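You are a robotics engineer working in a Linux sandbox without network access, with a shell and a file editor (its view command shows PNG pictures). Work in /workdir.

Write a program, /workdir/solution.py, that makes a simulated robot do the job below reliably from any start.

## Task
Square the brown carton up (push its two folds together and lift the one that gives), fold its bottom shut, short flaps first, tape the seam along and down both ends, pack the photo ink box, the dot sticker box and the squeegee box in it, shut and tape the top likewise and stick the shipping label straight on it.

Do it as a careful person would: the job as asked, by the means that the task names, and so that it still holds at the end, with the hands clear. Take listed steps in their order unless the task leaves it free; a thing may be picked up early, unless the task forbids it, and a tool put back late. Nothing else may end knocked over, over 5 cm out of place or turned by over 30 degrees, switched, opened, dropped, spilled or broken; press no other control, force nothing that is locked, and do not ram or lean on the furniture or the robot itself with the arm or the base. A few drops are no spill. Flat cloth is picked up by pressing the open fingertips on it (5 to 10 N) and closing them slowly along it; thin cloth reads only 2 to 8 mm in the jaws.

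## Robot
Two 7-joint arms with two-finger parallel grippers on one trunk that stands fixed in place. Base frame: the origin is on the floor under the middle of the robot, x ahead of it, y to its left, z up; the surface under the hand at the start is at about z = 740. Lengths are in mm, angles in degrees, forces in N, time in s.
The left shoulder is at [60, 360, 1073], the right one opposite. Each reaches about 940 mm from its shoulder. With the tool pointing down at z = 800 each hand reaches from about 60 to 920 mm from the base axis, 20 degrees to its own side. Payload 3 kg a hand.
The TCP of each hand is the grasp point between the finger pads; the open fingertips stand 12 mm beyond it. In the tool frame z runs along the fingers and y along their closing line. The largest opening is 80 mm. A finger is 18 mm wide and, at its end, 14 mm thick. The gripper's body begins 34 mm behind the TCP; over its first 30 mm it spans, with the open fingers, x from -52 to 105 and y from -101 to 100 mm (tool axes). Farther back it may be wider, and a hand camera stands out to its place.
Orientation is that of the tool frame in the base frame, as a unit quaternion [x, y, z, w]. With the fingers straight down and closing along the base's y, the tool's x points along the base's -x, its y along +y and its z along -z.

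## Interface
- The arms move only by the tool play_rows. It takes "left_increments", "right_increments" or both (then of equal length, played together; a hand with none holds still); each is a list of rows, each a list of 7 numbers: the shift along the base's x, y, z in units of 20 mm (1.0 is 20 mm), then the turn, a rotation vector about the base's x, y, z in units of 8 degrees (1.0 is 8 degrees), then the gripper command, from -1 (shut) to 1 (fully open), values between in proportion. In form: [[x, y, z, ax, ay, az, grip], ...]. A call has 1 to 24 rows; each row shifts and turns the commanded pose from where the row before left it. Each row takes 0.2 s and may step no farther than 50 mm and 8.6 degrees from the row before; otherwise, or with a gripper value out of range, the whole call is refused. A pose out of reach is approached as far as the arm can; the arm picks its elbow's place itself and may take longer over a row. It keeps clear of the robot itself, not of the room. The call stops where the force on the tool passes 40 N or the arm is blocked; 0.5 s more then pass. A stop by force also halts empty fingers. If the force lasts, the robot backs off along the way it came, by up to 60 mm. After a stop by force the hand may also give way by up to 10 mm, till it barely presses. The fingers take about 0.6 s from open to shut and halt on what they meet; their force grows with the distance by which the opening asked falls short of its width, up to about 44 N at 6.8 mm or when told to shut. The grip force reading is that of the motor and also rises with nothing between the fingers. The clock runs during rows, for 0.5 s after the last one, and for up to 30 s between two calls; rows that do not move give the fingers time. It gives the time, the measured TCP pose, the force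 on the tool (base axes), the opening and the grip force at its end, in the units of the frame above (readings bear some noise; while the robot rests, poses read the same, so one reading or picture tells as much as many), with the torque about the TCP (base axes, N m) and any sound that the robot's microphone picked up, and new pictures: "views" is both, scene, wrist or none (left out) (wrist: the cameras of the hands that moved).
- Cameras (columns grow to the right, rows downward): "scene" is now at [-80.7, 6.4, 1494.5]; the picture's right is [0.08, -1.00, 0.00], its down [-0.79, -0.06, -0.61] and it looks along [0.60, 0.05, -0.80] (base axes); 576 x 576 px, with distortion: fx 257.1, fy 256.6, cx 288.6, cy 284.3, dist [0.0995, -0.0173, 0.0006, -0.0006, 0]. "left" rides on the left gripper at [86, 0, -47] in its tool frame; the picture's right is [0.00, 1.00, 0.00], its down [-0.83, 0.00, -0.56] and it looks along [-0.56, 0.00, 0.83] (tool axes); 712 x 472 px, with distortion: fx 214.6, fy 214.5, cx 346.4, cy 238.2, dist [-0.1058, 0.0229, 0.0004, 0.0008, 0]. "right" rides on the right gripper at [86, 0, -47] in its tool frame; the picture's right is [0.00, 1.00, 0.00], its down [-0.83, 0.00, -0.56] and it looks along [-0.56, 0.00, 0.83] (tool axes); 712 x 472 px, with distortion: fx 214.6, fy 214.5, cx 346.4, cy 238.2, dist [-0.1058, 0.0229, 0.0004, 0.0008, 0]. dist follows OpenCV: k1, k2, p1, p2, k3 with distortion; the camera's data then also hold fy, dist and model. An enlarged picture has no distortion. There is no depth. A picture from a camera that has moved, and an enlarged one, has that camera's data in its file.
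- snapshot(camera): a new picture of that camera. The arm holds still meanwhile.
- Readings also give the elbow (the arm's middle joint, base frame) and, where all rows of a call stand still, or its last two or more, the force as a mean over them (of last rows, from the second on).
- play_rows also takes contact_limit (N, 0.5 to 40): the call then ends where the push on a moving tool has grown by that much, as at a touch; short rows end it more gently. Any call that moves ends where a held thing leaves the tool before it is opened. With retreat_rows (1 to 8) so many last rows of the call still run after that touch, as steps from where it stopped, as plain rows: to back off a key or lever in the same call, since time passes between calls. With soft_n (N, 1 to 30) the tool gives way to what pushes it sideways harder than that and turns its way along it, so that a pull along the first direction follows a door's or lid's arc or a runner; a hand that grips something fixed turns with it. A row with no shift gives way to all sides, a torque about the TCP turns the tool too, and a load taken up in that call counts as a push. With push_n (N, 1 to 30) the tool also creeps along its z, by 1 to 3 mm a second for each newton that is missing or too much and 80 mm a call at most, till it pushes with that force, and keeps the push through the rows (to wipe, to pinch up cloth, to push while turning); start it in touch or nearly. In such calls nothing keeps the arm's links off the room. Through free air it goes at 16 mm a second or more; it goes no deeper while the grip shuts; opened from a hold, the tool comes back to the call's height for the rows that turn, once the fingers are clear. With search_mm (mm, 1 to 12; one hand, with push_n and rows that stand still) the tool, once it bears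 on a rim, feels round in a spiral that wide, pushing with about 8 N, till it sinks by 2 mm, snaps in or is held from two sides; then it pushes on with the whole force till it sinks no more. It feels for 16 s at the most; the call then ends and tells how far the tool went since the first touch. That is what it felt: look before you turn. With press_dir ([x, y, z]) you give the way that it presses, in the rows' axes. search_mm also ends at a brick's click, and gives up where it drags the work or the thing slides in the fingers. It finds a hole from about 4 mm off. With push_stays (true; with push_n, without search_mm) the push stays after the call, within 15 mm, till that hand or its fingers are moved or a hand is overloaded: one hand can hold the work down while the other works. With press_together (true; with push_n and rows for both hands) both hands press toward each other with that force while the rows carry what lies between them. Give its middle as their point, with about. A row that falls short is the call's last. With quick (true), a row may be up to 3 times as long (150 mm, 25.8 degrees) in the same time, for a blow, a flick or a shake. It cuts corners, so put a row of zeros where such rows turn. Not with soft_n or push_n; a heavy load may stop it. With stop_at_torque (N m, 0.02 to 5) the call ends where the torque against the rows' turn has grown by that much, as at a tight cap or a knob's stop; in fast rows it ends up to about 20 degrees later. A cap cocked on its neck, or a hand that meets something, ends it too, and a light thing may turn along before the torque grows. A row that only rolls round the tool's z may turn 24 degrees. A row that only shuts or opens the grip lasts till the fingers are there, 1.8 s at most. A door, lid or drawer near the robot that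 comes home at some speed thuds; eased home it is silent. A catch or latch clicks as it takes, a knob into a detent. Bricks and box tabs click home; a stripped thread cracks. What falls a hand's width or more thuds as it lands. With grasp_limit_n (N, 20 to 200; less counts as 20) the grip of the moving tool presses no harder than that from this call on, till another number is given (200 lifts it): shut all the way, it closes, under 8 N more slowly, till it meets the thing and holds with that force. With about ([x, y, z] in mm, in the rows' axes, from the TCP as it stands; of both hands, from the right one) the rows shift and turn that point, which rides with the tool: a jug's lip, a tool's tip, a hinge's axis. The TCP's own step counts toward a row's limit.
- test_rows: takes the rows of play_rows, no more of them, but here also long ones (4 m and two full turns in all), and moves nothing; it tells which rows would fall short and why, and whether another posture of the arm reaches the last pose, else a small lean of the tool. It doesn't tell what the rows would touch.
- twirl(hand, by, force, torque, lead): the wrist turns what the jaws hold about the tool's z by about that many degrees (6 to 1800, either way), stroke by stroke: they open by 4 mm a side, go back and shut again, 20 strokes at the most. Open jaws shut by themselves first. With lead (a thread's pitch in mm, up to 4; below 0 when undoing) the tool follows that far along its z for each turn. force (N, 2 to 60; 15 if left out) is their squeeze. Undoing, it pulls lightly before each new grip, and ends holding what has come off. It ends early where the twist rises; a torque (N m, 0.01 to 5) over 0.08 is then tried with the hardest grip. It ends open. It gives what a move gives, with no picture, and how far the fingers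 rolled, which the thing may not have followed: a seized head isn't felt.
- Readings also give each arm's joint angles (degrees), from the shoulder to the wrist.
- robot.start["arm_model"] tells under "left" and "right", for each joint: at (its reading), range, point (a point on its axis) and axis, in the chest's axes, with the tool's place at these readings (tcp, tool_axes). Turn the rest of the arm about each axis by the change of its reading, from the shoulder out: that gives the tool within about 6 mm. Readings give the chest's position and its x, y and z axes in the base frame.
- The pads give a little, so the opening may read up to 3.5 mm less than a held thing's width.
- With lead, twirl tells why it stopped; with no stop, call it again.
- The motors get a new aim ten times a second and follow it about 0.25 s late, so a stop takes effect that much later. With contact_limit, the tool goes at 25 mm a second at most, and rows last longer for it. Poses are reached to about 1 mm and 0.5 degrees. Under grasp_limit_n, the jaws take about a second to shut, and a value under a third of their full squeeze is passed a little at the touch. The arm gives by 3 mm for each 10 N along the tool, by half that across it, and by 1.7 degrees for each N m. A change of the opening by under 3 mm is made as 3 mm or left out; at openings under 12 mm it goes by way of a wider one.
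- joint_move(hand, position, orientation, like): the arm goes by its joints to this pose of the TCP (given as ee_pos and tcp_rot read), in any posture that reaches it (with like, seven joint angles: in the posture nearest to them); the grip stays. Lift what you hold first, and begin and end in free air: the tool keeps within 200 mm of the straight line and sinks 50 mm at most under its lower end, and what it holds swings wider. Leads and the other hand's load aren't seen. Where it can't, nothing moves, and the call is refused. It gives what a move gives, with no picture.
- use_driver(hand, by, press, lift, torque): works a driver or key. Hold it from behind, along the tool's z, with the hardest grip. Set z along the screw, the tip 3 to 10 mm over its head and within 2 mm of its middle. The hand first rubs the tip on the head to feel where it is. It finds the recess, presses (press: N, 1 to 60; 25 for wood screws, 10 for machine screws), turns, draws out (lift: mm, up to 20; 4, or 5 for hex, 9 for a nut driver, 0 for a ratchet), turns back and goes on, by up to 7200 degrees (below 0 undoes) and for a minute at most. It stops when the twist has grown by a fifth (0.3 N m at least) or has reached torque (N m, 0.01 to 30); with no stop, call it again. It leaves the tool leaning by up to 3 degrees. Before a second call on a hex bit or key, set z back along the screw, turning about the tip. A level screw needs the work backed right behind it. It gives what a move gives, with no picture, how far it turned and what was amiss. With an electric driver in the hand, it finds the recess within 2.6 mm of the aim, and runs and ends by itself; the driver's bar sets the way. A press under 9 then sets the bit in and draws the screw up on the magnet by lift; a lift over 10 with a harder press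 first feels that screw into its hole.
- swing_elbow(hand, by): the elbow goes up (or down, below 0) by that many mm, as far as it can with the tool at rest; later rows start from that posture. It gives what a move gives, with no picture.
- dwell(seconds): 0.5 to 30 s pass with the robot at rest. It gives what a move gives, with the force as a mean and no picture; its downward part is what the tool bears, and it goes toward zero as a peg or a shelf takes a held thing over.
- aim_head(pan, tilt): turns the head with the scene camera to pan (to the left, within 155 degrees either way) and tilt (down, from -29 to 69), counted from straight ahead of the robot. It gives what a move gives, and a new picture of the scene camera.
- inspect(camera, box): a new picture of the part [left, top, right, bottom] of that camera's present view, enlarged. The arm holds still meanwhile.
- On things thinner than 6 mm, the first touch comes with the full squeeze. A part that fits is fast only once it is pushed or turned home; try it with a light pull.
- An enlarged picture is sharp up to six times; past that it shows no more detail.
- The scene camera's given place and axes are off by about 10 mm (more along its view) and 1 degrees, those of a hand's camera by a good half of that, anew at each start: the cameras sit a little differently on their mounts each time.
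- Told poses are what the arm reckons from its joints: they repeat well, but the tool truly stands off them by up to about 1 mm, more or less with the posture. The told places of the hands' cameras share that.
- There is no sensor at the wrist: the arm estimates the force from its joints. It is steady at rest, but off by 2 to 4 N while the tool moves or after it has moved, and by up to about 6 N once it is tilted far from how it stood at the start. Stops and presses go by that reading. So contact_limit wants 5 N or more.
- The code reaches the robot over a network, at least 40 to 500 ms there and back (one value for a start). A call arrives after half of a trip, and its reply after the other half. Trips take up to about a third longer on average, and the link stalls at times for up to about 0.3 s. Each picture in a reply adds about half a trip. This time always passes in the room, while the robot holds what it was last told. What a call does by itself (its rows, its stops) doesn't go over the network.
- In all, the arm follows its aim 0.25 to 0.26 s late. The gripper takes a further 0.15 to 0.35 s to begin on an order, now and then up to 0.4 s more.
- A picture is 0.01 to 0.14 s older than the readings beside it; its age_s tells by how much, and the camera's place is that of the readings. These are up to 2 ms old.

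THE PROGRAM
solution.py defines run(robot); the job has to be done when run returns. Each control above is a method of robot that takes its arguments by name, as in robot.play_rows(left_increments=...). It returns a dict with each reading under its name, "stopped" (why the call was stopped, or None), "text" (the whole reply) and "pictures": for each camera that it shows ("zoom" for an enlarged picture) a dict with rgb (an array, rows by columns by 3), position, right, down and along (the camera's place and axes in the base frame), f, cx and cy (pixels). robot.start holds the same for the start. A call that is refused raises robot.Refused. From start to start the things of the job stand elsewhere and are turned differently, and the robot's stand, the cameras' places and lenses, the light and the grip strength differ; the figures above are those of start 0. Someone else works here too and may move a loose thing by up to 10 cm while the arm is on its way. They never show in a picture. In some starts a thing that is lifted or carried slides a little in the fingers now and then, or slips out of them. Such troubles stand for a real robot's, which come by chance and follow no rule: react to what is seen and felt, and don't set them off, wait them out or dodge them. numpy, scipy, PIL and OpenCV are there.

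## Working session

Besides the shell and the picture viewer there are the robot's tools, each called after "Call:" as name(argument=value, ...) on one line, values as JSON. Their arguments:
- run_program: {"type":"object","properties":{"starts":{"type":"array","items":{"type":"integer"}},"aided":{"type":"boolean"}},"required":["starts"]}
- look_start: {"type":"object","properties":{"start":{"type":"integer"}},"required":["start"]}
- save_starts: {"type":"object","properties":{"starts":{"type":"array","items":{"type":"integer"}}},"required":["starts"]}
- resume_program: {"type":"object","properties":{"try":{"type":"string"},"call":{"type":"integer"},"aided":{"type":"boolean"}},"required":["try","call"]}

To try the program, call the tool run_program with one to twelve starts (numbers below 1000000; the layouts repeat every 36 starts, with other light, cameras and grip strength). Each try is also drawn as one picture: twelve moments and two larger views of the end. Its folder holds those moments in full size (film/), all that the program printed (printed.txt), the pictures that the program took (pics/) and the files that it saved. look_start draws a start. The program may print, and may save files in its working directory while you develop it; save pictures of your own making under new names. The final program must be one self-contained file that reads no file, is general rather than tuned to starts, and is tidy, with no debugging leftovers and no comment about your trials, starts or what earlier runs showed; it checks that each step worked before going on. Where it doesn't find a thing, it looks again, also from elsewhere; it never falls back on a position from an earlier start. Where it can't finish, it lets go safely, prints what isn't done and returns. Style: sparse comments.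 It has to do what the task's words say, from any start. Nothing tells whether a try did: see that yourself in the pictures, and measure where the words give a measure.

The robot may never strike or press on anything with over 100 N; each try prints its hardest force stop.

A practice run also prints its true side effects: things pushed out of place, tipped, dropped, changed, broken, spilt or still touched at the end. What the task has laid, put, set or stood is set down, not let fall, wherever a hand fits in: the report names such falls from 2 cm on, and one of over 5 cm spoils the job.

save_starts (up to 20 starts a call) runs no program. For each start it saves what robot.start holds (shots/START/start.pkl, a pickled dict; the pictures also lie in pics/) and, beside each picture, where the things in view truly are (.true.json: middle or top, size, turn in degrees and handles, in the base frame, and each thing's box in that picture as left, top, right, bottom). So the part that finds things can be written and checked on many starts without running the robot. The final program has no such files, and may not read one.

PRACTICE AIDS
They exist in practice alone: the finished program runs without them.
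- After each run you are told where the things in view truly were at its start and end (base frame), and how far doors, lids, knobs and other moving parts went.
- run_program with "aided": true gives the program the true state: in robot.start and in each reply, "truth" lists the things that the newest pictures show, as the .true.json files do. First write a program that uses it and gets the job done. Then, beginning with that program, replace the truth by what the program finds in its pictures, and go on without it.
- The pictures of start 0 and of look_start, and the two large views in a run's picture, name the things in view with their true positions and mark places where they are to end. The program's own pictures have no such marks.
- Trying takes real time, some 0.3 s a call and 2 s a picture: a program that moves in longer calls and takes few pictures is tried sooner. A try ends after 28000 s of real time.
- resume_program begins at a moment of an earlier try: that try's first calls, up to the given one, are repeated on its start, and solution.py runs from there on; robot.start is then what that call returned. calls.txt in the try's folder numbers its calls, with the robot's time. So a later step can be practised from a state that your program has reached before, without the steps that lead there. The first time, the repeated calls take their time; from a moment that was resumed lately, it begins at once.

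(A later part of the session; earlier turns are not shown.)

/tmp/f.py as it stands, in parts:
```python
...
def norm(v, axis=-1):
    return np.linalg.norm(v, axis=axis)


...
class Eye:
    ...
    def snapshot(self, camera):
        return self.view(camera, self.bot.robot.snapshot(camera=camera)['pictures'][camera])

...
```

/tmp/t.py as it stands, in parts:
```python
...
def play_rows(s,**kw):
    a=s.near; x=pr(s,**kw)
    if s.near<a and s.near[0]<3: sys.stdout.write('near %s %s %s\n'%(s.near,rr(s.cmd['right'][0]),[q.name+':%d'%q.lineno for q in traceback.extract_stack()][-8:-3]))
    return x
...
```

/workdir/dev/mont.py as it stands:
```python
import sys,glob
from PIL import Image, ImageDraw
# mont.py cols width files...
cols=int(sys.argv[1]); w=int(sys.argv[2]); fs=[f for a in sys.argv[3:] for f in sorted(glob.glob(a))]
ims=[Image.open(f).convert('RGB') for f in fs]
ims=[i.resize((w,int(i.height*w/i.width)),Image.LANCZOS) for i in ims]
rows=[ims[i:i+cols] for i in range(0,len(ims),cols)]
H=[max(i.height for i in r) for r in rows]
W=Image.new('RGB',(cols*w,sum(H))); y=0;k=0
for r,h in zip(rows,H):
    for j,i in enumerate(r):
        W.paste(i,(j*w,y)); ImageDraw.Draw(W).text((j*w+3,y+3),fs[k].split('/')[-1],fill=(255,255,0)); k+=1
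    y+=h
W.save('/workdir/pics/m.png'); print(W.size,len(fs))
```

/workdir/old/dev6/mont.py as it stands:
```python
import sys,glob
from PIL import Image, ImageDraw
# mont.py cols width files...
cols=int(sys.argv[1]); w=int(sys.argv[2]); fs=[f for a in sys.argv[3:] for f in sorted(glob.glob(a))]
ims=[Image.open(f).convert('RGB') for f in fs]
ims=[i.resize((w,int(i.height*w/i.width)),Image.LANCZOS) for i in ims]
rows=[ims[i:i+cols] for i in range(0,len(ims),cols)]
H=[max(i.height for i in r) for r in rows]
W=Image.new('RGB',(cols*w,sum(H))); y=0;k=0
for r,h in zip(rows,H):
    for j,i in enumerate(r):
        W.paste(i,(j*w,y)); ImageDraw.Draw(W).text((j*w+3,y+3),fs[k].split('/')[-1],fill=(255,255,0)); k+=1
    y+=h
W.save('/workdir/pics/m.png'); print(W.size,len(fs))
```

```bash
cd /workdir && cat src/40_job.py | head -230
```

```text
# --- The job ---
class Job:
    """The steps of the job, and what is known of the table and the things on it."""
    def __init__(self,robot):
        self.bot=Bot(robot); self.eye=Eye(self.bot)
        self.corner=self.along=self.back=None; self.carton=self.goal=None
        self.gun=self.gun_home=self.gun_rest=None; self.grip=self.held=None
        self.views=[]; self.blocks={}; self.packed={}; self.troubles=0; self.taped=set()
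    def place(self,along,back): return self.corner+self.along*along+self.back*back
    def area(self,step): return np.array([self.place(along,back) for along in range(20,980,step) for back in range(0,490,step)])
    def outward(self,spot): return bearing(spot-self.bot.arm['left'].points[1])
    def find_table(self,view):
        """Finds the table, and with it the wall and the leaflets that stand before the wall."""
        self.corner,yaw=table_corner(view); self.along,self.back=heading(yaw),heading(yaw+90)
        slope=self.back*sin(20)+Z*cos(20); face=np.cross(self.along,slope)
        self.bot.room=[Box(self.place(0,900)+Z*600,np.column_stack([self.along,self.back,Z]),(2000,200,900)),
                       Box(self.place(850,485)+slope*140-face*100,np.column_stack([self.along,slope,face]),(700,140,100))]
    @property
    def ceiling(self): return max(self.carton.ceiling,TABLE+LABEL_HEIGHT+50) if self.carton else TABLE+210
    def others(self,but=None): return [box for thing in (*self.blocks.values(),self.gun) if thing is not but for box in thing.boxes()]
    def choose(self,wish,carton_at,steps_of,overhang=15,turns=(0,),passing=()):
        """The carton nearest to a wished place that the hands can work on, clear of everything else and of passing hands."""
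        best=None; things=self.others()
        shifts=sorted(itertools.product(range(-120,46,15),range(-60,46,15),turns),key=lambda s:norm(vec(*s)*(1,1,3)))
        for shift in shifts:
            value=-norm(vec(*shift)*(1,1,3))/15
            if best and value<=best[0]: break
            k=carton_at(self.place(*np.add(wish,shift[:2]))); k.yaw+=shift[2]; steps=steps_of(k); foot=k.outline()
            value+=min(0,self.bot.spare(steps)-25)+min(0,((foot-self.corner)@self.back).min()+overhang)
            if best and value<=best[0]: continue
            low=[pose for step in steps for pose in step.values() if pose[0][2]<TABLE+200]
            gap=min(room(foot,things),clearance(low,things),clearance(passing,[k.bulk()]))
            value+=min(0,gap-12)*0.7
            if not best or value>best[0]: best=value,k
        return best[1]
    def taping_place(self,stance,flaps=(0,0,0,0)):
        def steps(k):
            work=long_steps(k)+tape_steps(k,Gun.GRIP)
            if stance=='upright': return work+[clamp_hands(k.middle+Z*70,k.yaw,180,-46,-30)]
            return work+[pinch_hands(k.like(skew=a)) for a in (90,133)]+[short_hands(k,-25,58),clamp_hands(k.middle+Z*100,k.yaw,0,46,-20)]
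        return self.choose((340,165),lambda spot:Carton(spot,self.outward(spot)-19,stance,90,flaps),steps)
    def packing_place(self):
        def steps(k): return [flare_hands(k,long,a) for long in (0,1) for a in (-8,90,118)]+[short_hands(k,-98,20),clamp_hands(k.middle+Z*85,k.yaw,180,-36,-20)]
        return self.choose((410,120),lambda spot:Carton(spot,self.outward(spot)-5,'upright',90),steps,turns=(0,-8))

    # --- Looking ---
    def tour(self):
        """Views of the work area: first with the hands aside, then from each hand's camera in two places."""
        bot,eye=self.bot,self.eye; bot.ready([ASIDE],self.ceiling)
        yield [eye.zoom(self.place(300,220),400),eye.zoom(self.place(720,240),280)]+[eye.snapshot(h) for h in HANDS]
        for h,along,angles in (('left',200,(-80,-60,-100)),('left',300,(5,-15,25)),('right',330,(95,75,115)),('right',480,(10,30,-10))):
            distance=max(330,self.ceiling-TABLE+80)
            poses=(camera_hand(self.place(along,back),heading(angle),20,distance) for back in (170,230,110) for angle in angles)
            plan,pose=bot.best((([{**ASIDE,h:pose}],pose) for pose in poses),self.ceiling)
            if plan.score>3:
                bot.enter(plan); bot.go({h:pose})
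                yield [eye.snapshot(h)]
    def survey(self):
        """Finds the table and the things, and from them how the cameras sit."""
        self.carton=None; self.find_table(self.eye.head); views=sum(self.tour(),[]); area=self.area(12)
        match=self.eye.calibrate(scan(Carton(self.corner,0),views[:1],area,bearing(self.along)+np.arange(-90,90,6)),views)
        expect(match.sure,'the carton is not in view'); things=[match.thing]
        for thing in [Block(name,self.corner,0) for name in ITEMS]+[Feeder('label feeder',self.corner,0),Gun(self.corner,0)]:
            match=search(thing,views,area,np.arange(0,thing.PERIOD,12))
            expect(match.sure,f'the {thing.name} is not in view'); things.append(match.thing)
        fit(things,views,(5,3,3),self.eye.mounts); self.find_table(views[0])
        self.carton,*blocks,self.gun=things; self.blocks={block.name:block for block in blocks}
    def seek(self,shapes,views):
        """The thing in whichever of these shapes it is now, anywhere on the table; None if the views don't tell."""
        match=max((refine(shape,views,12) for shape in shapes),key=lambda match:match.value)
        if not match.sure or match.belied>4:
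            match=max([match]+[search(shape,views,self.area(12),shape.yaw+shape.PERIOD*np.linspace(-0.5,0.5,31)) for shape in shapes],key=lambda match:match.value)
        return match.thing if match.sure else None
    def look(self,thing):
        """Looks at a thing, and tells whether it is about where it was. Where the arms hide it, nothing changes."""
        was=thing.like(); self.views=self.eye.views(thing); match=locate(thing,self.views)
        expect(not match.wrong,f'the {thing.name} is not where it should be')
        if match.sure: vars(thing).update(vars(match.thing))
        return thing.near(was)
    def hover(self,thing,steps_of,later_of=lambda:None):
        """Brings the hands to the first step of their work on a thing, looking on the way; anew if it has moved meanwhile."""
        for _ in range(4):
            self.bot.approach(steps_of(),self.ceiling,later_of())
            if self.look(thing):
                self.bot.go(steps_of()[0])
                if thing is self.carton and thing.skew>10 or self.look(thing): return
        raise Trouble(f'the {thing.name} does not stay in its place')
    def close_in(self,step):
        expect(not self.bot.go(step,step=15,contact_limit=12),'something is in the way of the fingers')

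    # --- Nudging things ---
    def stroke(self,thing,touches,shift):
        """Sets shut fingertips on one of these points, on or beside a thing, and moves them level by a shift. False if no hand gets there."""
        bot=self.bot; fixed=self.others(thing)+self.carton.plates()+bot.room; was=thing.like(); found=[]
        for h,point,twist,tilt in itertools.product(HANDS,touches,(0,-25,25,-50,50,-80,80),(0,15,30,42,50)):
            R=lean(heading(bearing(point-bot.arm[h].points[1])+twist),tilt,False)
            poses=[tip(point+shift*x+Z*z,R) for x,z in ((0,50),(0,5),(0,-3),(1,-3),(1,50))]; steps=[{h:pose} for pose in poses]
            reach=bot.spare(steps); gap=clearance(poses+[shifted(poses[2],shift*x) for x in (0.33,0.67)],fixed) if reach>3 else 0
            if gap>3: found.append((min(reach,25)+min(gap,20)-abs(tilt-15)/5-abs(twist)/20-norm(point-touches[0])/5,steps))
        found.sort(key=lambda x:-x[0])
        plan,steps=bot.best((([{**ASIDE,**steps[0]}]+steps[1:],steps) for _,steps in found[:16]),self.ceiling,5)
        if not plan or plan.score<0: return False
        bot.enter(plan); expect(self.look(thing),f'the {thing.name} has moved')
        steps=[{h:shifted(pose,thing.middle-was.middle) for h,pose in step.items()} for step in steps]
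        bot.go(steps[0]); bot.settle(steps[1],step=15); bot.go(steps[2],step=4); bot.go(steps[3],step=10); bot.go(steps[4],step=20)
        return True
    def free_shifts(self,thing,way,far,spread):
        """Shifts that bring a thing against nothing else, those that get it farthest along a way first."""
        fixed=self.others(thing)+self.carton.plates()+self.bot.room; points=thing.outline()
        shifts=[heading(bearing(way)+angle)*far*x for angle in range(-spread,spread+1,20) for x in (1,0.7,0.45)]
        return [s for s in sorted(shifts,key=lambda s:-s@way) if room(points+s,fixed)>8 and room(points+s/2,fixed)>0]
    def tow(self,thing,touches,shifts):
        """Presses on top of a thing that the hands can't get round, and draws it by the first of these shifts that a hand can make."""
        for shift in shifts:
            if self.stroke(thing,touches,shift):
                thing.middle=thing.middle+shift; self.look(thing)
                return True
        return False

    # --- Squaring and folding ---
    def drag(self):
        """Draws the flat carton to a clear place."""
        k=self.carton; bot=self.bot
        goal=self.goal=self.choose((360,130),lambda spot:Carton(spot,bearing(self.along)),fold_steps,50,(0,-6,-12))
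        if k.near(goal): return
        self.hover(k,lambda:[drag_hands(k,50),drag_hands(k,20),drag_hands(goal,20)])
        bot.go(drag_hands(k,20),step=8); bot.go(drag_hands(goal,20),step=15,swing=3); bot.go(drag_hands(goal,90))
        k.middle,k.yaw=goal.middle,goal.yaw; self.look(k)
        expect(k.near(goal,25,8),'the flat carton did not come along')

    def open_up(self):
        """Pushes the two folds together and lifts the right one, at first by little so that it gives before the whole carton tilts."""
        k=self.carton; bot=self.bot; self.goal=k.like(middle=k.middle-k.left*80,skew=41); z=(0,0.8,-0.6,1.4)[self.troubles%4]
        self.hover(k,lambda:[fold_hands(k,2,-12,25)]+fold_steps(k))
        bot.settle(fold_hands(k,2,-12,4),step=10); bot.go(fold_hands(k,2,-4,z),step=4); slack=bot.squeeze(k.left); bot.go(fold_hands(k,2,4,z),step=3)
        lift=[fold_hands(k,a,s,z) for a,s in zip((2,3,4,5,6,6,6,6,6,6,6,6),(4,4,4,5,5,6,7,8,9,10,10,10))]
        lift+=[fold_hands(k,a) for a in (7,8,9,10.5,12,14,16,18,20,22.5,25,28,31,33,33)]
        bot.play(lift)
        if bot.squeeze(k.left)-slack>15:
            bot.play(lift[::-1]); bot.go(fold_hands(k,2,-12,1),step=6); raise Trouble('the fold did not give')
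        bot.play([fold_hands(k,a) for a in 33+59*ease(15)])
        bot.play(right_only(fold_hands(k,a,0,lag=True)['right'] for a in 92-62*ease(10)))
        bot.go(dict(left=(bot.aim['left'][0]+k.left*40+Z*120,lean(-k.left,10),50),right=shifted(bot.aim['right'],Z*30-k.left*3)))
        k.middle,k.skew=k.middle-k.left*80,41; self.look(k)
        expect(k.skew>25,'the carton stayed flat')

    def stand(self):
        """Takes the carton by its upper bottom flap and stands it bottom up."""
        k=self.carton; bot=self.bot
        goal=self.goal=self.choose((375,150),lambda spot:k.like(middle=spot,stance='inverted',skew=k.skew+6),lambda c:[pinch_hands(c),pinch_hands(c,34,55,55)],0)
        def path():
            rise=150*sin(k.skew)+7; grasp=k.middle-k.left*75*cos(k.skew)-k.far*102+Z*rise,frame(k.far,k.left),60
            hang=goal.middle+goal.far*(rise/2+6)+Z*228,spin(goal.yaw-k.yaw)@turn(k.left,90)@grasp[1],0
            return right_only([shifted(grasp,Z*10-k.far*70),grasp,shifted(grasp,Z*120,0),shifted(hang,Z*44),hang])
        self.hover(k,lambda:[dict(path()[0],left=ASIDE['left'])]+path()[1:]); steps=path()
        bot.go(steps[1],step=20); bot.grip('right',0)
        expect(0.8<bot.width('right')<8,'the flap is not in the fingers')
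        bot.go(steps[2],step=30); bot.go(steps[3]); bot.go(steps[4],step=12,contact_limit=12)
        bot.grip('right',50); bot.go(dict(right=shifted(bot.aim['right'],Z*90)))
        self.carton=goal; self.look(goal)

    def square(self):
        """Pinches both long flaps, carries the carton to the taping place and shears it past square, so that it springs back square."""
        k=self.carton; bot=self.bot; goal=self.goal=self.taping_place('inverted')
        def sheared(skew,*args): return pinch_hands(goal.like(skew=skew),*args)
        def partway(x): return k.like(middle=k.middle+(goal.middle-k.middle)*x,yaw=k.yaw+(goal.yaw-k.yaw)*x,skew=k.skew+(92-k.skew)*x)
        self.hover(k,lambda:[pinch_hands(k,34,55,55),pinch_hands(k),sheared(92),sheared(135),sheared(92,40,60,100)])
        bot.go(pinch_hands(k,34,0,55),step=25); bot.go(pinch_hands(k,12,0,55)); bot.go(pinch_hands(k,12),step=10); bot.go(pinch_hands(k),hold=1)
        expect(all(0.8<bot.width(h)<8 for h in HANDS),'a flap is not in the fingers')
        bot.play([pinch_hands(partway(x),0,4*min(1,4*x,4-4*x)) for x in ease(14)])
        bot.play([sheared(a) for a in 92+43*ease(9)]); bot.play([sheared(a) for a in 135-43*ease(9)])
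        bot.go(sheared(92,40)); bot.go(sheared(92,40,60,100))
        self.carton=goal; self.look(goal)
        expect(abs(goal.skew-90)<7,'the carton is not square')

    def fold_short(self):
        """Folds both short flaps at once and past flat, so that they stay low."""
        k=self.carton; bot=self.bot
        arc=[(-25,58),(-16,58),(-4,56),(8,52),(20,45),(30,35),(36,22),(38,8),(36,-4),(32,-13),(28,-19),(25,-22)]
        if k.flaps[:2].min()<-8: arc=sagged([(-98,20),(-86,20),(-76,30),(-61,44),(-43,53)],k.flaps[:2].min())+arc
        back=[(25,-15),(25,0),(25,20),(20,50),(10,90),(0,110)]
        self.hover(k,lambda:[short_hands(k,*p) for p in arc[::3]+back[-1:]])
        bot.play([short_hands(k,*p) for p in arc[1:]]); bot.play([short_hands(k,*p) for p in back])
        k.flaps[:2]=65; self.look(k)
        expect(k.flaps[:2].min()>40,'a short flap still stands')

    def fold_long(self):
        """The right hand holds the short flaps flush for the far flap, then folds the near one. The left ends holding both."""
        k=self.carton; bot=self.bot; far,near=long_arc(k.flaps[2]),long_arc(k.flaps[3])
        self.hover(k,lambda:long_steps(k),lambda:tape_steps(k,Gun.GRIP))
        if k.flaps[2:].max()<20: bot.go(dict(right=hold_hand(k,-21)),step=25)
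        bot.play([dict(left=far_hand(k,*p)) for p in far[1:]])
        bot.go(dict(left=far_hand(k,38,-6),right=hold_hand(k,100)))
        bot.go(dict(right=near_hand(k,near[0][0]+5,95))); k.flaps[:3]=90; self.look(k)
        bot.go(dict(right=near_hand(k,*near[0])))
        bot.play(right_only(near_hand(k,*p) for p in near[1:]+[(38,-3)]))
        k.flaps[3]=90; self.look(k)
        bot.go(dict(left=shifted(far_hand(k,38,33),0,70))); bot.go(dict(left=straddle_hand(k,33))); bot.go(dict(left=straddle_hand(k,-6)),step=15)
        bot.go(dict(right=shifted(near_hand(k,60,150),-k.left*80))); self.look(k)
        expect(k.flaps[2:].min()>75,'a long flap is not down')
```

```bash
cd /workdir && cat > solution.py <<'EOF'
import numpy as np
from scipy.spatial.transform import Rotation
def show(tag,r):
    print(tag,*['%s %s F%s w%.1f'%(h,np.round(r[h+'_ee_pos'],1),np.round(r[h+'_wrist_force'],1),r[h+'_grip_width']) for h in ('left','right')],r['stopped'])
def pics(robot):
    r=robot.snapshot(camera='left'); robot.snapshot(camera='right')
    t=r.get('truth',[]); t=t['things'] if isinstance(t,dict) else t
    for x in t:
        if 'label' in x['name'] or x['name']=='brown carton': print('  ',x)
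    robot.inspect(camera='scene',box=BOX)
def run(robot):
    global BOX
    r=robot.start; show('start',r)
    s=robot.snapshot(camera='scene')['pictures']['scene']
    d=np.array(r['left_ee_pos'])/2+np.array(r['right_ee_pos'])/2-s['position']; w=d@s['along']
    u,v=s['f']*(d@s['right'])/w+s['cx'],s['f']*(d@s['down'])/w+s['cy']
    BOX=[u-45,v-45,u+45,v+45]; BOX=[int(x) for x in BOX]
    pics(robot)
    z=Rotation.from_quat(r['left_tcp_rot']).as_matrix()[:,2]; back=-np.array([z[0],z[1],0]); back/=np.linalg.norm(back)
    g=16/40-1
    r=robot.play_rows(left_increments=[[0,0,8/20,0,0,0,g]]+[[0,0,0,0,0,0,g]]*2); show('open',r); pics(robot)
    for i in range(3):
        n=(2,2,3)[i]
        r=robot.play_rows(left_increments=[[*(back*41/7/20+[0,0,2/7/20]),0,0,0,g]]*n); show('back',r); pics(robot)
    r=robot.play_rows(left_increments=[[*(back*80/3/20+[0,0,96/3/20]),0,0,0,g]]*3); show('away',r); pics(robot)
EOF
cat dev/x_label.py
```

```text
def film_label(job,first=True):
    bot=job.bot; go0=bot.go; r=bot.robot
    def go(poses,**o):
        x=go0(poses,**o); k=job.carton
        if stage()=='label' and min(norm(bot.aim[h][0]-k.at(0,-36)) for h in HANDS)<130:
            r.fresh={}; v=job.eye.zoom(k.at(0,-36),120); w=job.eye.snapshot('left'); t=r.fresh.get('shipping label'); c=true_carton(r.fresh,k)
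            cv2.imwrite('lab%03d.png'%r.n,np.hstack([cv2.resize(v.raw['rgb'],(472,472)),w.raw['rgb'][:,120:592]])[...,::-1])
            if t: d=vec(*t['centre'])-k.at(0,-36); note('   LABEL',r.n,rr((d@k.left,d@k.far,d[2]),1),t['tilt'],'carton',rr(((c.middle-k.middle)@k.left,(c.middle-k.middle)@k.far),1),rr(c.flaps))
        return x
    bot.go=go
    try: job.label()
    except Trouble as t: note('TROUBLE',t); print(t)
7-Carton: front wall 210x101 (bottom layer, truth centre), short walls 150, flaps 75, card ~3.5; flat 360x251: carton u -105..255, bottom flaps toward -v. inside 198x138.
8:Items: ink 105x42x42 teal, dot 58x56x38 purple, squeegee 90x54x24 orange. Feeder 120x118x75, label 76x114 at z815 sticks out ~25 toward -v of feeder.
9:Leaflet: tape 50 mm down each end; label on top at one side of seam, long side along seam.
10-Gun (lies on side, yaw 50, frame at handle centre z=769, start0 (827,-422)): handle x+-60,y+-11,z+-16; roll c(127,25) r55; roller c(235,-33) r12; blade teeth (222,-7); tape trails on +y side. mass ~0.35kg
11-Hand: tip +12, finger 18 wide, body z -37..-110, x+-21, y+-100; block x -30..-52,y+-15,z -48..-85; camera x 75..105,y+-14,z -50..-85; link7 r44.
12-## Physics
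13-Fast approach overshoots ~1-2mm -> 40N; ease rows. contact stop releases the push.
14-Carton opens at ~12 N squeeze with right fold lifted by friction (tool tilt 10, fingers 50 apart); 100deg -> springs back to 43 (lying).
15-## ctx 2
--
--
63-## ctx 14
64:078: lay_gun A/B real OK. 079: 7/10 (148 label width false alarm; 164 label overhang is rigid; 112 gun slipped to floor). Shear 138 from run 080.
65:080: 9/12 (182 top fold_long no posture; 203, 206 label with turned feeder). Wall hinge has a hard stop at 135; end angle is 87.4 regardless -> back to 135.
66-## ctx 15
67-081: replay of 469 calls diverged (6 refused calls in it).
68:082: label pictures; first dab was at the label's very edge -> dabs moved in, firmer. near_hand lean fades out at 170 (elbow limit).
69-083: 12/12 (208-215,217,218,239,242), aided for logs. src backed up in bak083.
70-dev/final.py builds the tidy solution.py (arg = other path); dev/lint.py checks /tmp/f.py. 084 = first unaided run of tidy build.
71-## ctx 16
72-084: 11/12 (297: box displaced, no spot). bak084 = src of 084, solution_084.py = its tidy build. dev/mc.py = crowding trials on the fake planner. Added loose spots, draw_out, sagged().
```

Call:
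resume_program(try="085_start409", call=504, aided=true)

```text
start 409: the program ran to its end; ended at 759 s after 24 calls; force stops 0; side effects: order label is still touched; order back top is still touched; picture: runs/086_start409/film.png
truly, at the start (base frame, mm): brown carton middle [574.0, -197.0, 742.0], turned -32.0 degrees; photo ink box middle [353.0, -72.0, 761.0], turned -25.0 degrees; brown carton inside top [550.0, -235.0, 818.0], turned -32.0 degrees; dot sticker box middle [478.0, 19.0, 759.0], turned 85.0 degrees; squeegee box middle [673.0, -3.0, 752.0], turned -132.0 degrees; shipping label middle [556.0, 93.0, 815.0], turned -32.0 degrees; label feeder middle [570.0, 115.0, 777.0], turned -32.0 degrees; brown carton left bottom flap middle [503.0, -253.0, 748.0], turned to 0.0 degrees (shut 90.0, open 0.0); brown carton front bottom flap middle [527.0, -272.0, 742.0], turned to 0.0 degrees (shut 90.0, open 0.0); brown carton left top flap middle [593.0, -109.0, 748.0], turned to 0.0 degrees (shut 90.0, open 0.0); brown carton back bottom flap middle [654.0, -351.0, 751.0], turned to 0.0 degrees (shut 90.0, open 0.0); brown carton front top flap middle [621.0, -121.0, 742.0], turned to 0.0 degrees (shut 90.0, open 0.0); brown carton left wall middle [548.0, -181.0, 748.0], turned to 2.0 degrees (shut 90.0, open 0.0); brown carton back wall middle [701.0, -276.0, 751.0], turned to 178.0 degrees (shut 90.0, open 0.0); brown carton back top flap middle [748.0, -200.0, 751.0], turned to 0.0 degrees (shut 90.0, open 0.0)
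truly, at the end (base frame, mm): brown carton middle [635.0, -179.0, 792.0], turned -66.0 degrees; shipping label middle [475.0, -101.0, 923.0], turned -155.0 degrees; brown carton back top flap middle [532.0, -231.0, 843.0], turned to 90.2 degrees (shut 90.0, open 0.0); brown carton right top flap middle [592.0, -277.0, 839.0], turned to 89.9 degrees (shut 90.0, open 0.0); brown carton back wall middle [497.0, -247.0, 792.0], turned to 92.6 degrees (shut 90.0, open 0.0); brown carton front top flap middle [600.0, -195.0, 843.0], turned to 90.2 degrees (shut 90.0, open 0.0); brown carton left top flap middle [540.0, -149.0, 839.0], turned to 89.9 degrees (shut 90.0, open 0.0); brown carton right wall middle [609.0, -311.0, 792.0], turned to 87.4 degrees (shut 90.0, open 0.0); brown carton back bottom flap middle [532.0, -231.0, 742.0], turned to 90.0 degrees (shut 90.0, open 0.0); brown carton left wall middle [523.0, -115.0, 792.0], turned to 87.4 degrees (shut 90.0, open 0.0); label feeder middle [570.0, 115.0, 777.0], turned -32.0 degrees; red tape gun middle [882.0, -405.0, 769.0], turned 49.0 degrees
truly, parts that move: brown carton left bottom flap turns from 90 (shut) to 0 (open) degrees: 0 at the start, -3 to 122.1 on the way, 89.7 at the end; brown carton front bottom flap turns from 90 (shut) to 0 (open) degrees: 0 at the start, -3.4 to 90.3 on the way, 90 at the end; brown carton left top flap turns from 90 (shut) to 0 (open) degrees: 0 at the start, -121 to 128.8 on the way, 89.9 at the end; brown carton back bottom flap turns from 90 (shut) to 0 (open) degrees: 0 at the start, -1.9 to 90.3 on the way, 90 at the end; brown carton front top flap turns from 90 (shut) to 0 (open) degrees: 0 at the start, -121.3 to 90.3 on the way, 90.2 at the end; brown carton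 left wall turns from 90 (shut) to 0 (open) degrees: 2 at the start, 2 to 133.3 on the way, 87.4 at the end; brown carton back wall turns from 90 (shut) to 0 (open) degrees: 178 at the start, 46.7 to 178 on the way, 92.6 at the end; brown carton back top flap turns from 90 (shut) to 0 (open) degrees: 0 at the start, -115.9 to 90.3 on the way, 90.2 at the end
ng label', 'centre': [527.0, -218.0, 873.0], 'size': [76.0, 114.0, 0.0], 'yaw': -156.0, 'tilt': 15, 'foot_top_z': [849.0, 896.0]}
   {'name': 'label feeder', 'centre': [570.0, 115.0, 777.0], 'size': [120.0, 118.0, 75.0], 'yaw': -32.0, 'tilt': 0, 'foot_top_z': [740.0, 815.0]}
back left [ 507.3 -175.5  876.6] F[-0.4  0.1 -0.3] w16.4 right [ 543.3 -252.7  859.3] F[-3.7 -0.3 10.6] w30.6 None
   {'name': 'brown carton', 'centre': [635.0, -179.0, 792.0], 'size': [210.0, 101.0, 4.0], 'yaw': -66.0, 'tilt': 90, 'foot_top_z': [742.0, 843.0]}
   {'name': 'shipping label', 'centre': [524.0, -213.0, 876.0], 'size': [76.0, 114.0, 0.0], 'yaw': -155.0, 'tilt': 12, 'foot_top_z': [856.0, 896.0]}
   {'name': 'label feeder', 'centre': [570.0, 115.0, 777.0], 'size': [120.0, 118.0, 75.0], 'yaw': -32.0, 'tilt': 0, 'foot_top_z': [740.0, 815.0]}
back left [ 502.5 -164.1  876.7] F[ 0.4 -1.2  1.1] w16.4 right [ 543.3 -252.7  859.3] F[-3.7  0.1 10.6] w30.6 None
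   {'name': 'brown carton', 'centre': [635.0, -179.0, 792.0], 'size': [210.0, 101.0, 4.0], 'yaw': -66.0, 'tilt': 90, 'foot_top_z': [742.0, 843.0]}
   {'name': 'shipping label', 'centre': [521.0, -208.0, 881.0], 'size': [76.0, 114.0, 0.0], 'yaw': -155.0, 'tilt': 11, 'foot_top_z': [867.0, 895.0]}
   {'name': 'label feeder', 'centre': [570.0, 115.0, 777.0], 'size': [120.0, 118.0, 75.0], 'yaw': -32.0, 'tilt': 0, 'foot_top_z': [740.0, 815.0]}
back left [ 495.3 -148.3  877.7] F[-0.4 -1.6  0.7] w16.4 right [ 543.3 -252.7  859.3] F[-3.7  0.  10.6] w30.6 None
   {'name': 'brown carton', 'centre': [635.0, -179.0, 792.0], 'size': [210.0, 101.0, 4.0], 'yaw': -66.0, 'tilt': 90, 'foot_top_z': [742.0, 843.0]}
   {'name': 'shipping label', 'centre': [515.0, -194.0, 864.0], 'size': [76.0, 114.0, 0.0], 'yaw': -155.0, 'tilt': 7, 'foot_top_z': [855.0, 873.0]}
   {'name': 'label feeder', 'centre': [570.0, 115.0, 777.0], 'size': [120.0, 118.0, 75.0], 'yaw': -32.0, 'tilt': 0, 'foot_top_z': [740.0, 815.0]}
away left [463.2 -74.6 973.2] F[ 0.3 -0.5  0.8] w16.4 right [ 543.3 -252.7  859.3] F[-4.5 -1.1 11.3] w30.4 None
   {'name': 'brown carton', 'centre': [635.0, -179.0, 792.0], 'size': [210.0, 101.0, 4.0], 'yaw': -66.0, 'tilt': 90, 'foot_top_z': [742.0, 843.0]}
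   {'name': 'shipping label', 'centre': [475.0, -100.0, 923.0], 'size': [76.0, 114.0, 0.0], 'yaw': -155.0, 'tilt': 56, 'foot_top_z': [877.0, 969.0]}
   {'name': 'label feeder', 'centre': [570.0, 115.0, 777.0], 'size': [120.0, 118.0, 75.0], 'yaw': -32.0, 'tilt': 0, 'foot_top_z': [740.0, 815.0]}
```

```bash
cd /workdir && cat runs/086_start409/printed.txt | head -12 | cut -c1-250; ls runs/086_start409/pics; P=runs/086_start409/pics; python3 dev/mont.py 3 640 $(ls $P/*_left.png | tail -n 6 | head -3) $(ls $P/*_zoom.png | tail -n 6 | head -3) $(ls $P/*_right.png | tail -n 6 | head -3)
```

```text
start left [ 512.8 -186.5  870.3] F[ 0.5 -1.9  6.3] w0.2 right [ 543.2 -252.7  859.4] F[-3.6  0.1 10.3] w30.6 None
   {'name': 'brown carton', 'centre': [635.0, -179.0, 792.0], 'size': [210.0, 101.0, 4.0], 'yaw': -66.0, 'tilt': 90, 'foot_top_z': [742.0, 843.0]}
   {'name': 'shipping label', 'centre': [528.0, -222.0, 870.0], 'size': [76.0, 114.0, 0.0], 'yaw': -156.0, 'tilt': 24, 'foot_top_z': [845.0, 895.0]}
   {'name': 'label feeder', 'centre': [570.0, 115.0, 777.0], 'size': [120.0, 118.0, 75.0], 'yaw': -32.0, 'tilt': 0, 'foot_top_z': [740.0, 815.0]}
open left [ 512.3 -185.6  875.2] F[-0.1  0.7  0.7] w16.4 right [ 543.3 -252.6  859.4] F[-3.6  0.2 10.3] w30.6 None
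   {'name': 'brown carton', 'centre': [635.0, -179.0, 792.0], 'size': [210.0, 101.0, 4.0], 'yaw': -66.0, 'tilt': 90, 'foot_top_z': [742.0, 843.0]}
   {'name': 'shipping label', 'centre': [527.0, -218.0, 873.0], 'size': [76.0, 114.0, 0.0], 'yaw': -156.0, 'tilt': 15, 'foot_top_z': [849.0, 896.0]}
   {'name': 'label feeder', 'centre': [570.0, 115.0, 777.0], 'size': [120.0, 118.0, 75.0], 'yaw': -32.0, 'tilt': 0, 'foot_top_z': [740.0, 815.0]}
back left [ 507.3 -175.5  876.6] F[-0.4  0.1 -0.3] w16.4 right [ 543.3 -252.7  859.3] F[-3.7 -0.3 10.6] w30.6 None
   {'name': 'brown carton', 'centre': [635.0, -179.0, 792.0], 'size': [210.0, 101.0, 4.0], 'yaw': -66.0, 'tilt': 90, 'foot_top_z': [742.0, 843.0]}
   {'name': 'shipping label', 'centre': [524.0, -213.0, 876.0], 'size': [76.0, 114.0, 0.0], 'yaw': -155.0, 'tilt': 12, 'foot_top_z': [856.0, 896.0]}
   {'name': 'label feeder', 'centre': [570.0, 115.0, 777.0], 'size': [120.0, 118.0, 75.0], 'yaw': -32.0, 'tilt': 0, 'foot_top_z': [740.0, 815.0]}
554_scene.json
554_scene.png
555_left.json
555_left.png
556_right.json
556_right.png
557_zoom.json
557_zoom.png
559_left.json
559_left.png
560_right.json
560_right.png
561_zoom.json
561_zoom.png
563_left.json
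563_left.png
564_right.json
564_right.png
565_zoom.json
565_zoom.png
567_left.json
567_left.png
568_right.json
568_right.png
569_zoom.json
569_zoom.png
571_left.json
571_left.png
572_right.json
572_right.png
573_zoom.json
573_zoom.png
575_left.json
575_left.png
576_right.json
576_right.png
577_zoom.json
577_zoom.png
(1920, 1488) 9
```

View /workdir/pics/m.png

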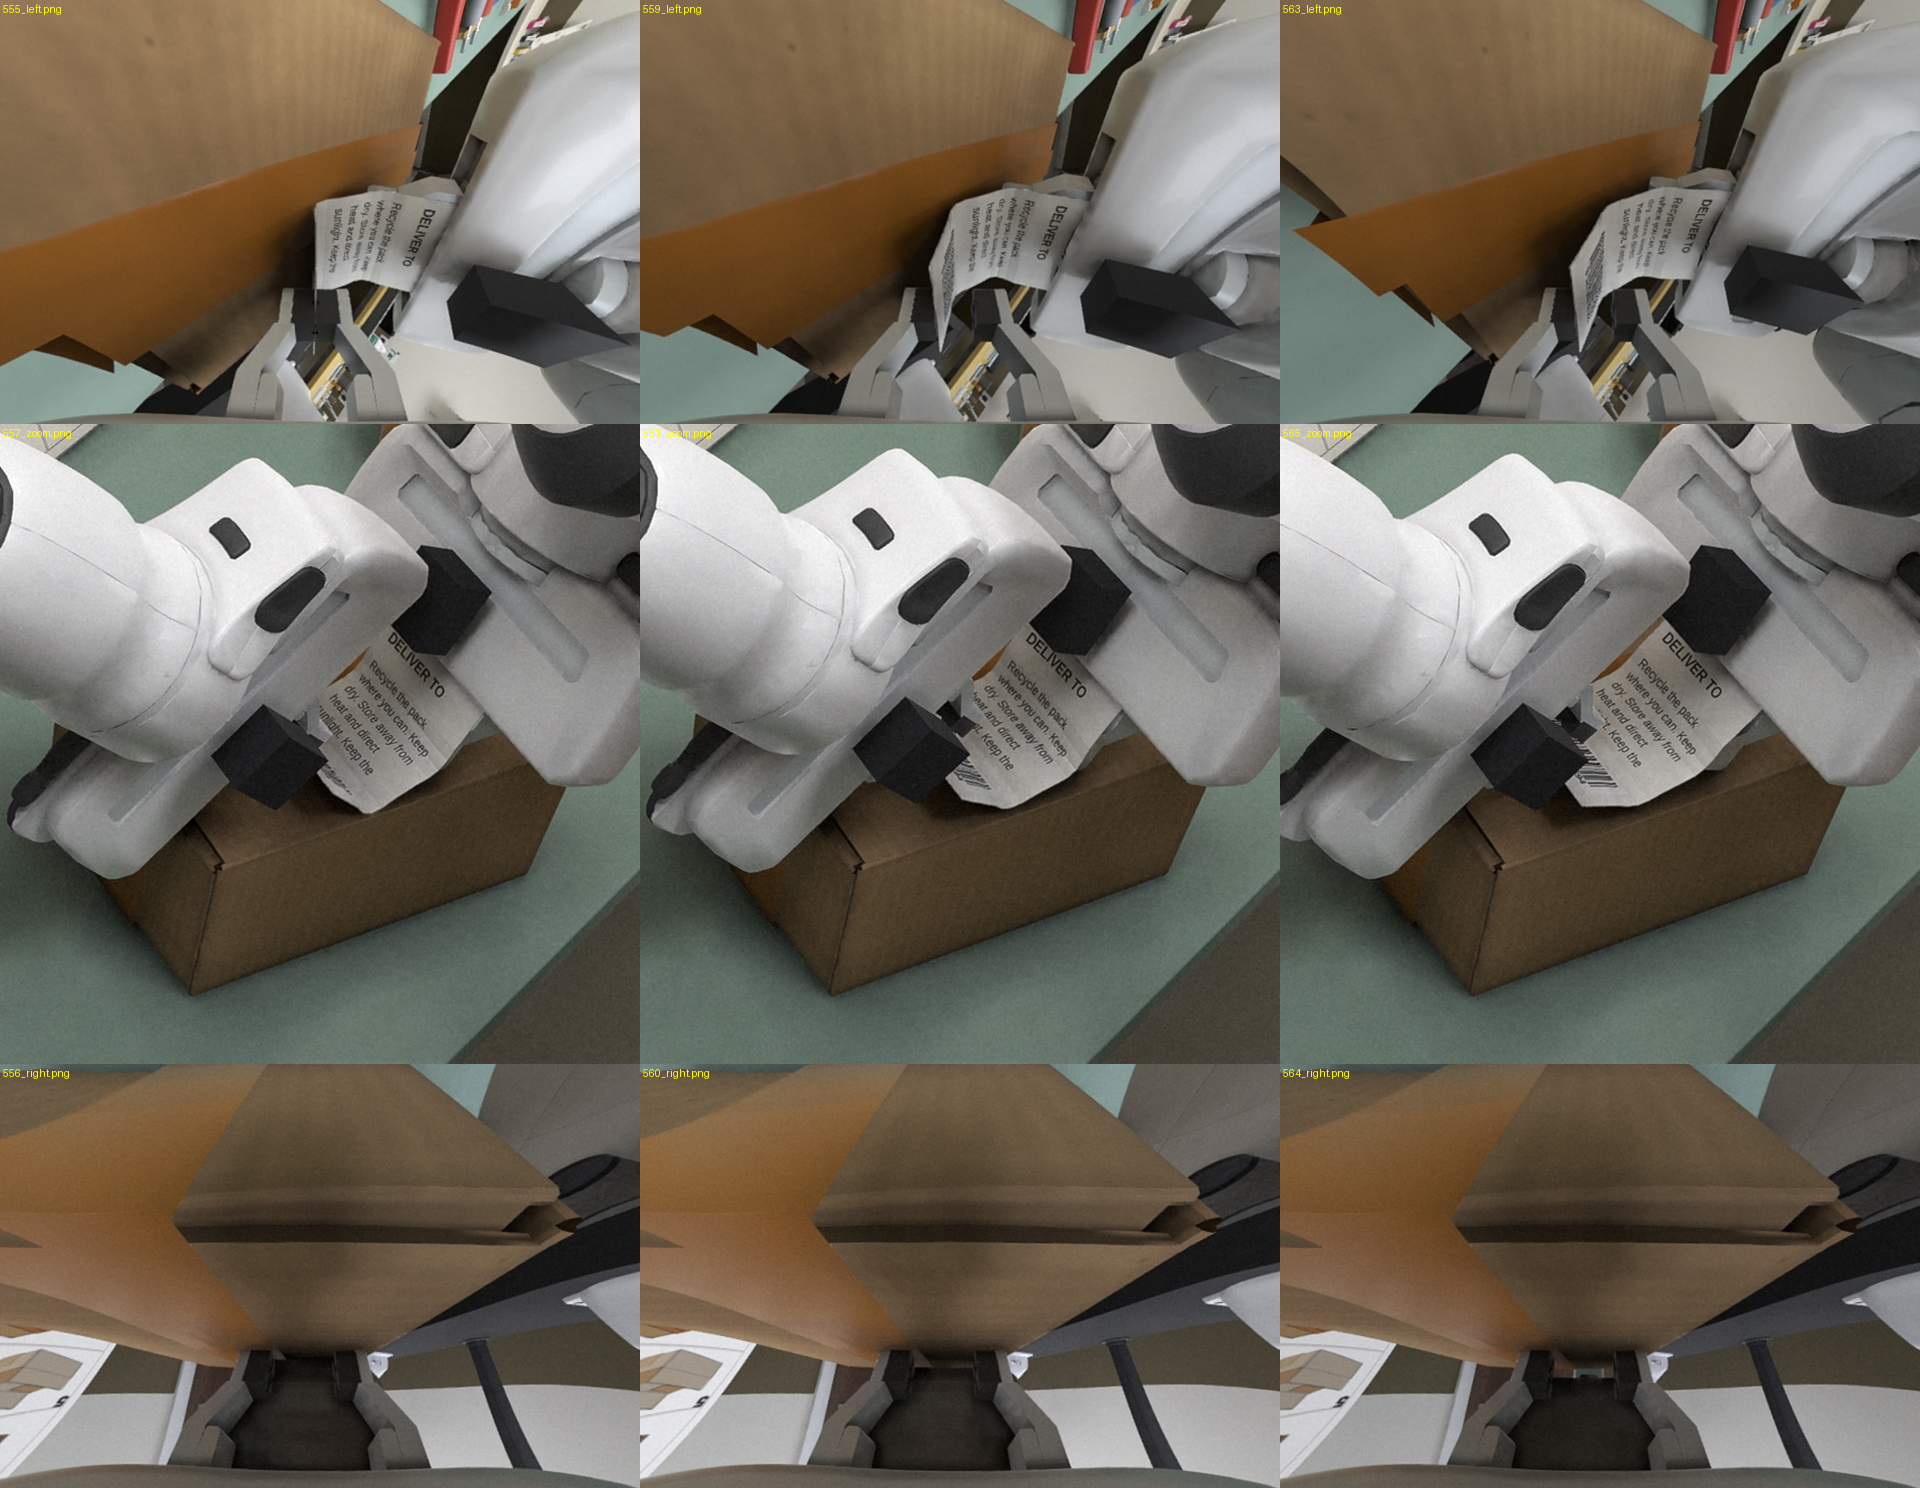

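```bash
cd /workdir && grep -n -A75 "^class Bot" src/10_arm.py | sed -n 1,110p; grep -n -A28 "^class Carton" src/20_things.py; grep -n -A14 "^class Label" src/*.py;  grep -n -A14 "^class Feeder" src/*.py
```

```text
90:class Bot:
91-    """Moves the two arms by absolute poses (place, axes, opening)."""
92-    def __init__(self,robot):
93-        self.robot=robot; self.last=start=robot.start
94-        self.arm={h:Arm(start['arm_model'][h],np.array(start['chest position']),SIDE[h]) for h in HANDS}
95-        self.aim={h:self.pose(h) for h in HANDS}
96-        self.room=[]
97-    def pose(self,h): return np.array(self.last[h+'_ee_pos']),Rotation.from_quat(self.last[h+'_tcp_rot']).as_matrix(),self.width(h)
98-    def width(self,h): return self.last[h+'_grip_width']
99-    def force(self,h): return np.array(self.last[h+'_wrist_force'])
100-    def squeeze(self,left): return (self.force('left')-self.force('right'))@left/2
101-    def joints(self,h): return np.array(self.last[h+'_joint angles'])
102-    def balls(self,h): return self.arm[h].balls(self.arm[h].forward(self.joints(h)[None]))[0]
103-
104-    def play(self,steps,**options):
105-        """One row for each step. Returns whether a touch, where one is asked for, ended the move."""
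106-        rows={h:[] for h in steps[0]}
107-        for step in steps:
108-            for h,(p,R,opening) in step.items():
109-                twist=Rotation.from_matrix(R@self.aim[h][1].T).as_rotvec(degrees=True)
110-                rows[h].append(np.r_[(p-self.aim[h][0])/20,twist/8,np.clip(opening/40-1,-1,1)].tolist()); self.aim[h]=p,R,opening
111-        for i in range(0,len(steps),24):
112-            try:
113-                self.last=self.robot.play_rows(**{h+'_increments':rows[h][i:i+24] for h in rows},**options)
114-                fault=self.last['stopped'] or next((str(v) for k,v in self.last.items() if 'out of reach' in k),None)
115-                touched='contact_limit' in options and bool(self.last['stopped']) and 'left the tool' not in fault
116-            except self.robot.Refused as refusal: fault,touched=str(refusal),False
117-            if fault:
118-                for h in rows: self.aim[h]=self.pose(h)[:2]+self.aim[h][2:]
119-                if touched: return True
120-                raise Trouble(fault)
121-        return False
122-    def sweep(self,glides,step=45,swing=8.4,hold=0,**options):
123-        need=max(g.steps(step,swing) for g in glides.values()); n=1 if need*step<=6 else 3
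124-        while np.diff(np.r_[0,ease(n)]).max()*need>1: n+=1
125-        return self.play([{h:g.at(k) for h,g in glides.items()} for k in np.r_[ease(n),np.ones(hold)]],**options)
126-    def go(self,poses,**options): return self.sweep({h:Glide(self.aim[h],pose) for h,pose in poses.items()},**options)
127-    def settle(self,poses,**options):
128-        """The same, and later moves make up for what the unloaded arms fell short by."""
129-        self.go(poses,hold=1,**options)
130-        for h in poses: self.aim[h]=self.pose(h)[:2]+self.aim[h][2:]
131-    def grip(self,h,opening,**options): self.go({h:shifted(self.aim[h],0,opening)},hold=2,**options)
132-
133-    def raised(self,h,pose,ceiling):
134-        lowest=np.r_[hand_points(pose)[:,2],pose[0][2]+self.arm[h].load@pose[1][2]-Arm.RADII[-2:]].min()
135-        if lowest>=ceiling: return pose
136-        pose=shifted(pose,Z*(ceiling-lowest)); inward=unit((self.arm[h].points[1]-pose[0])*(1,1,0))
137-        return shifted(pose,inward*max(0,25-self.arm[h].spare(pose))*1.2)
138-    def free(self,trace):
139-        """Score for the gap between ball traces and the room."""
140-        gap=(trace[...,:15,2]-Arm.RADII[:15]-TABLE).min((-2,-1))
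141-        for box in self.room: gap=np.minimum(gap,(box.distance(trace)-Arm.CORES).min((-2,-1)))
142-        return gap/1.5
143-    def passable(self,trace,ceiling,slack):
144-        dip=(trace[...,2]-Arm.RADII)[...,6:].min((-2,-1))-ceiling
145-        return np.minimum(self.free(trace)+slack,40+dip)
146-    def ways(self,h,rise,entry,ceiling):
147-        """Glides and joint moves from the rise to the entry, one for each posture there."""
148-        arm=self.arm[h]; q=self.joints(h)[None]
149-        if entry is None: return [Way(None,q,0,30,self.balls(h)[None].repeat(11,0))]
150-        up=Glide(self.aim[h],rise); q=arm.follow([up.at(k) for k in np.linspace(0,1,6)],q)[0]; out=[]
151-        slack=max(0,20-arm.comfort(q,arm.forward(q))[0]); fade=np.linspace(1,0,11)
152-        for long_way in (False,True):
153-            glide=Glide(rise,entry,long_way); n=10*(int(glide.steps(40,10)/10)+1)
154-            if abs(glide.roll)<300:
155-                end,score,trace=arm.follow([glide.at(k/n) for k in range(n+1)],q); trace=trace[0,::n//10]
156-                out.append(Way(glide,end,long_way,min(score[0]+min(slack,15)*(score[0]>0),self.passable(trace,ceiling,slack)),trace))
157-        ends=arm.postures(entry,q); stops=np.vstack([ends,arm.postures(rise,q)[::2]])
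158-        for end in ends:
159-            middle=(q+end)/2
160-            for vias in (middle,np.vstack([middle+Arm.BENDS,stops])):
161-                lines=end+(q-end)*fade[:,None]+(vias-middle)[:,None]*(1-abs(2*fade-1))[:,None]; state=arm.forward(lines.reshape(-1,7))
162-                traces=arm.balls(state).reshape(len(vias),11,-1,3); comfort=arm.comfort(lines.reshape(-1,7),state).reshape(-1,11)
163-                scores=np.minimum((comfort+slack*fade).min(1),self.passable(traces,ceiling,slack))
164-                wander=norm(state[0].reshape(-1,11,1,3)-np.linspace(rise[0],entry[0],11)).min(2).max(1)
165-                costs=2+np.maximum(wander-100,0)/25+norm(vias-q)/80+norm(vias-end)/80; i=(np.minimum(scores,18)-costs).argmax()
46:class Carton(Thing):
47-    """Lying, its middle is that of the wall it lies on. The flaps are the upper ones: left, right, far, near."""
48-    name='carton'
49-    SPREAD=vec(30,30,10,8,4,4,4,4)
50-    PERIOD=180
51-    def __init__(self,middle,yaw,stance='lying',skew=2,flaps=(0,0,0,0)): self.middle,self.yaw,self.stance,self.skew,self.flaps=on_table(middle),yaw,stance,skew,vec(*flaps)
52-    @property
53-    def left(self): return -heading(self.yaw)
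54-    @property
55-    def far(self): return heading(self.yaw+90)
56-    @property
57-    def top(self): return 178.75 if self.stance=='inverted' else 104.75
58-    @property
59-    def ceiling(self): return TABLE+50+(160*sin(self.skew) if self.stance=='lying' else self.top+75*cos(self.flaps).max())
60-    def at(self,along,across,up=0): return self.middle+self.left*along+self.far*across+Z*(self.top+up)
61-    def bulk(self): return Box(self.middle+Z*self.top/2,spin(self.yaw),(110,80,self.top/2))
62-    def outline(self):
63-        """Points round its foot."""
64-        side=-self.left*cos(self.skew)+self.far*sin(self.skew)
65-        if self.stance=='lying': return self.middle-self.left*75+shell((-180,-126,0),(180,126,10),20)@spin(self.yaw).T
66-        return self.middle+shell((-108,-78,0),(108,78,10),20)@np.array([self.left,side,Z])
67-    def vary(self,by):
68-        super().vary(by)
69-        if self.skew>10: self.skew+=by[3]
70-        if self.stance!='lying': self.flaps=self.flaps+by[4:]
71-    def parts(self):
72-        parts=[('card',plate.corners()) for plate in self.plates()]
73-        if self.stance=='upright': parts.append(('card',Box(self.middle+Z*3.5,spin(self.yaw),(103,77,3.4)).corners()))
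74-        return parts
src/20_things.py:32:class Label(Thing):
src/20_things.py-33-    name='label'
src/20_things.py-34-    PERIOD=180
src/20_things.py-35-    def __init__(self,middle,yaw): self.middle,self.yaw=middle,yaw
src/20_things.py-36-    def parts(self): return [('white',Box(self.middle,spin(self.yaw),(38.3,57.5,0)).corners())]
src/20_things.py-37-
src/20_things.py-38-class Feeder(Block):
src/20_things.py-39-    PERIOD=360
src/20_things.py-40-    def faces(self): return [self]
src/20_things.py-41-    def boxes(self): return [self.box(),Box(self.middle-heading(self.yaw+90)*70+Z*(LABEL_HEIGHT-8),spin(self.yaw),(39,14,9))]
src/20_things.py-42-    def parts(self):
src/20_things.py-43-        back=heading(self.yaw+90); body=Box(self.middle+back*4.5+Z*36.7,spin(self.yaw),(59.3,53.5,36.7))
src/20_things.py-44-        return [('dark',body.corners())]+Label(self.middle-back*25.8+Z*LABEL_HEIGHT,self.yaw).parts()
src/20_things.py-45-
src/20_things.py-46-class Carton(Thing):
src/20_things.py:38:class Feeder(Block):
src/20_things.py-39-    PERIOD=360
src/20_things.py-40-    def faces(self): return [self]
src/20_things.py-41-    def boxes(self): return [self.box(),Box(self.middle-heading(self.yaw+90)*70+Z*(LABEL_HEIGHT-8),spin(self.yaw),(39,14,9))]
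src/20_things.py-42-    def parts(self):
src/20_things.py-43-        back=heading(self.yaw+90); body=Box(self.middle+back*4.5+Z*36.7,spin(self.yaw),(59.3,53.5,36.7))
src/20_things.py-44-        return [('dark',body.corners())]+Label(self.middle-back*25.8+Z*LABEL_HEIGHT,self.yaw).parts()
src/20_things.py-45-
src/20_things.py-46-class Carton(Thing):
src/20_things.py-47-    """Lying, its middle is that of the wall it lies on. The flaps are the upper ones: left, right, far, near."""
src/20_things.py-48-    name='carton'
src/20_things.py-49-    SPREAD=vec(30,30,10,8,4,4,4,4)
src/20_things.py-50-    PERIOD=180
src/20_things.py-51-    def __init__(self,middle,yaw,stance='lying',skew=2,flaps=(0,0,0,0)): self.middle,self.yaw,self.stance,self.skew,self.flaps=on_table(middle),yaw,stance,skew,vec(*flaps)
src/20_things.py-52-    @property
```

Call:
save_starts(starts=[409])

```text
shots/409: start.pkl, pics/000_scene.true.json, pics/000_right.true.json, pics/000_left.true.json
```

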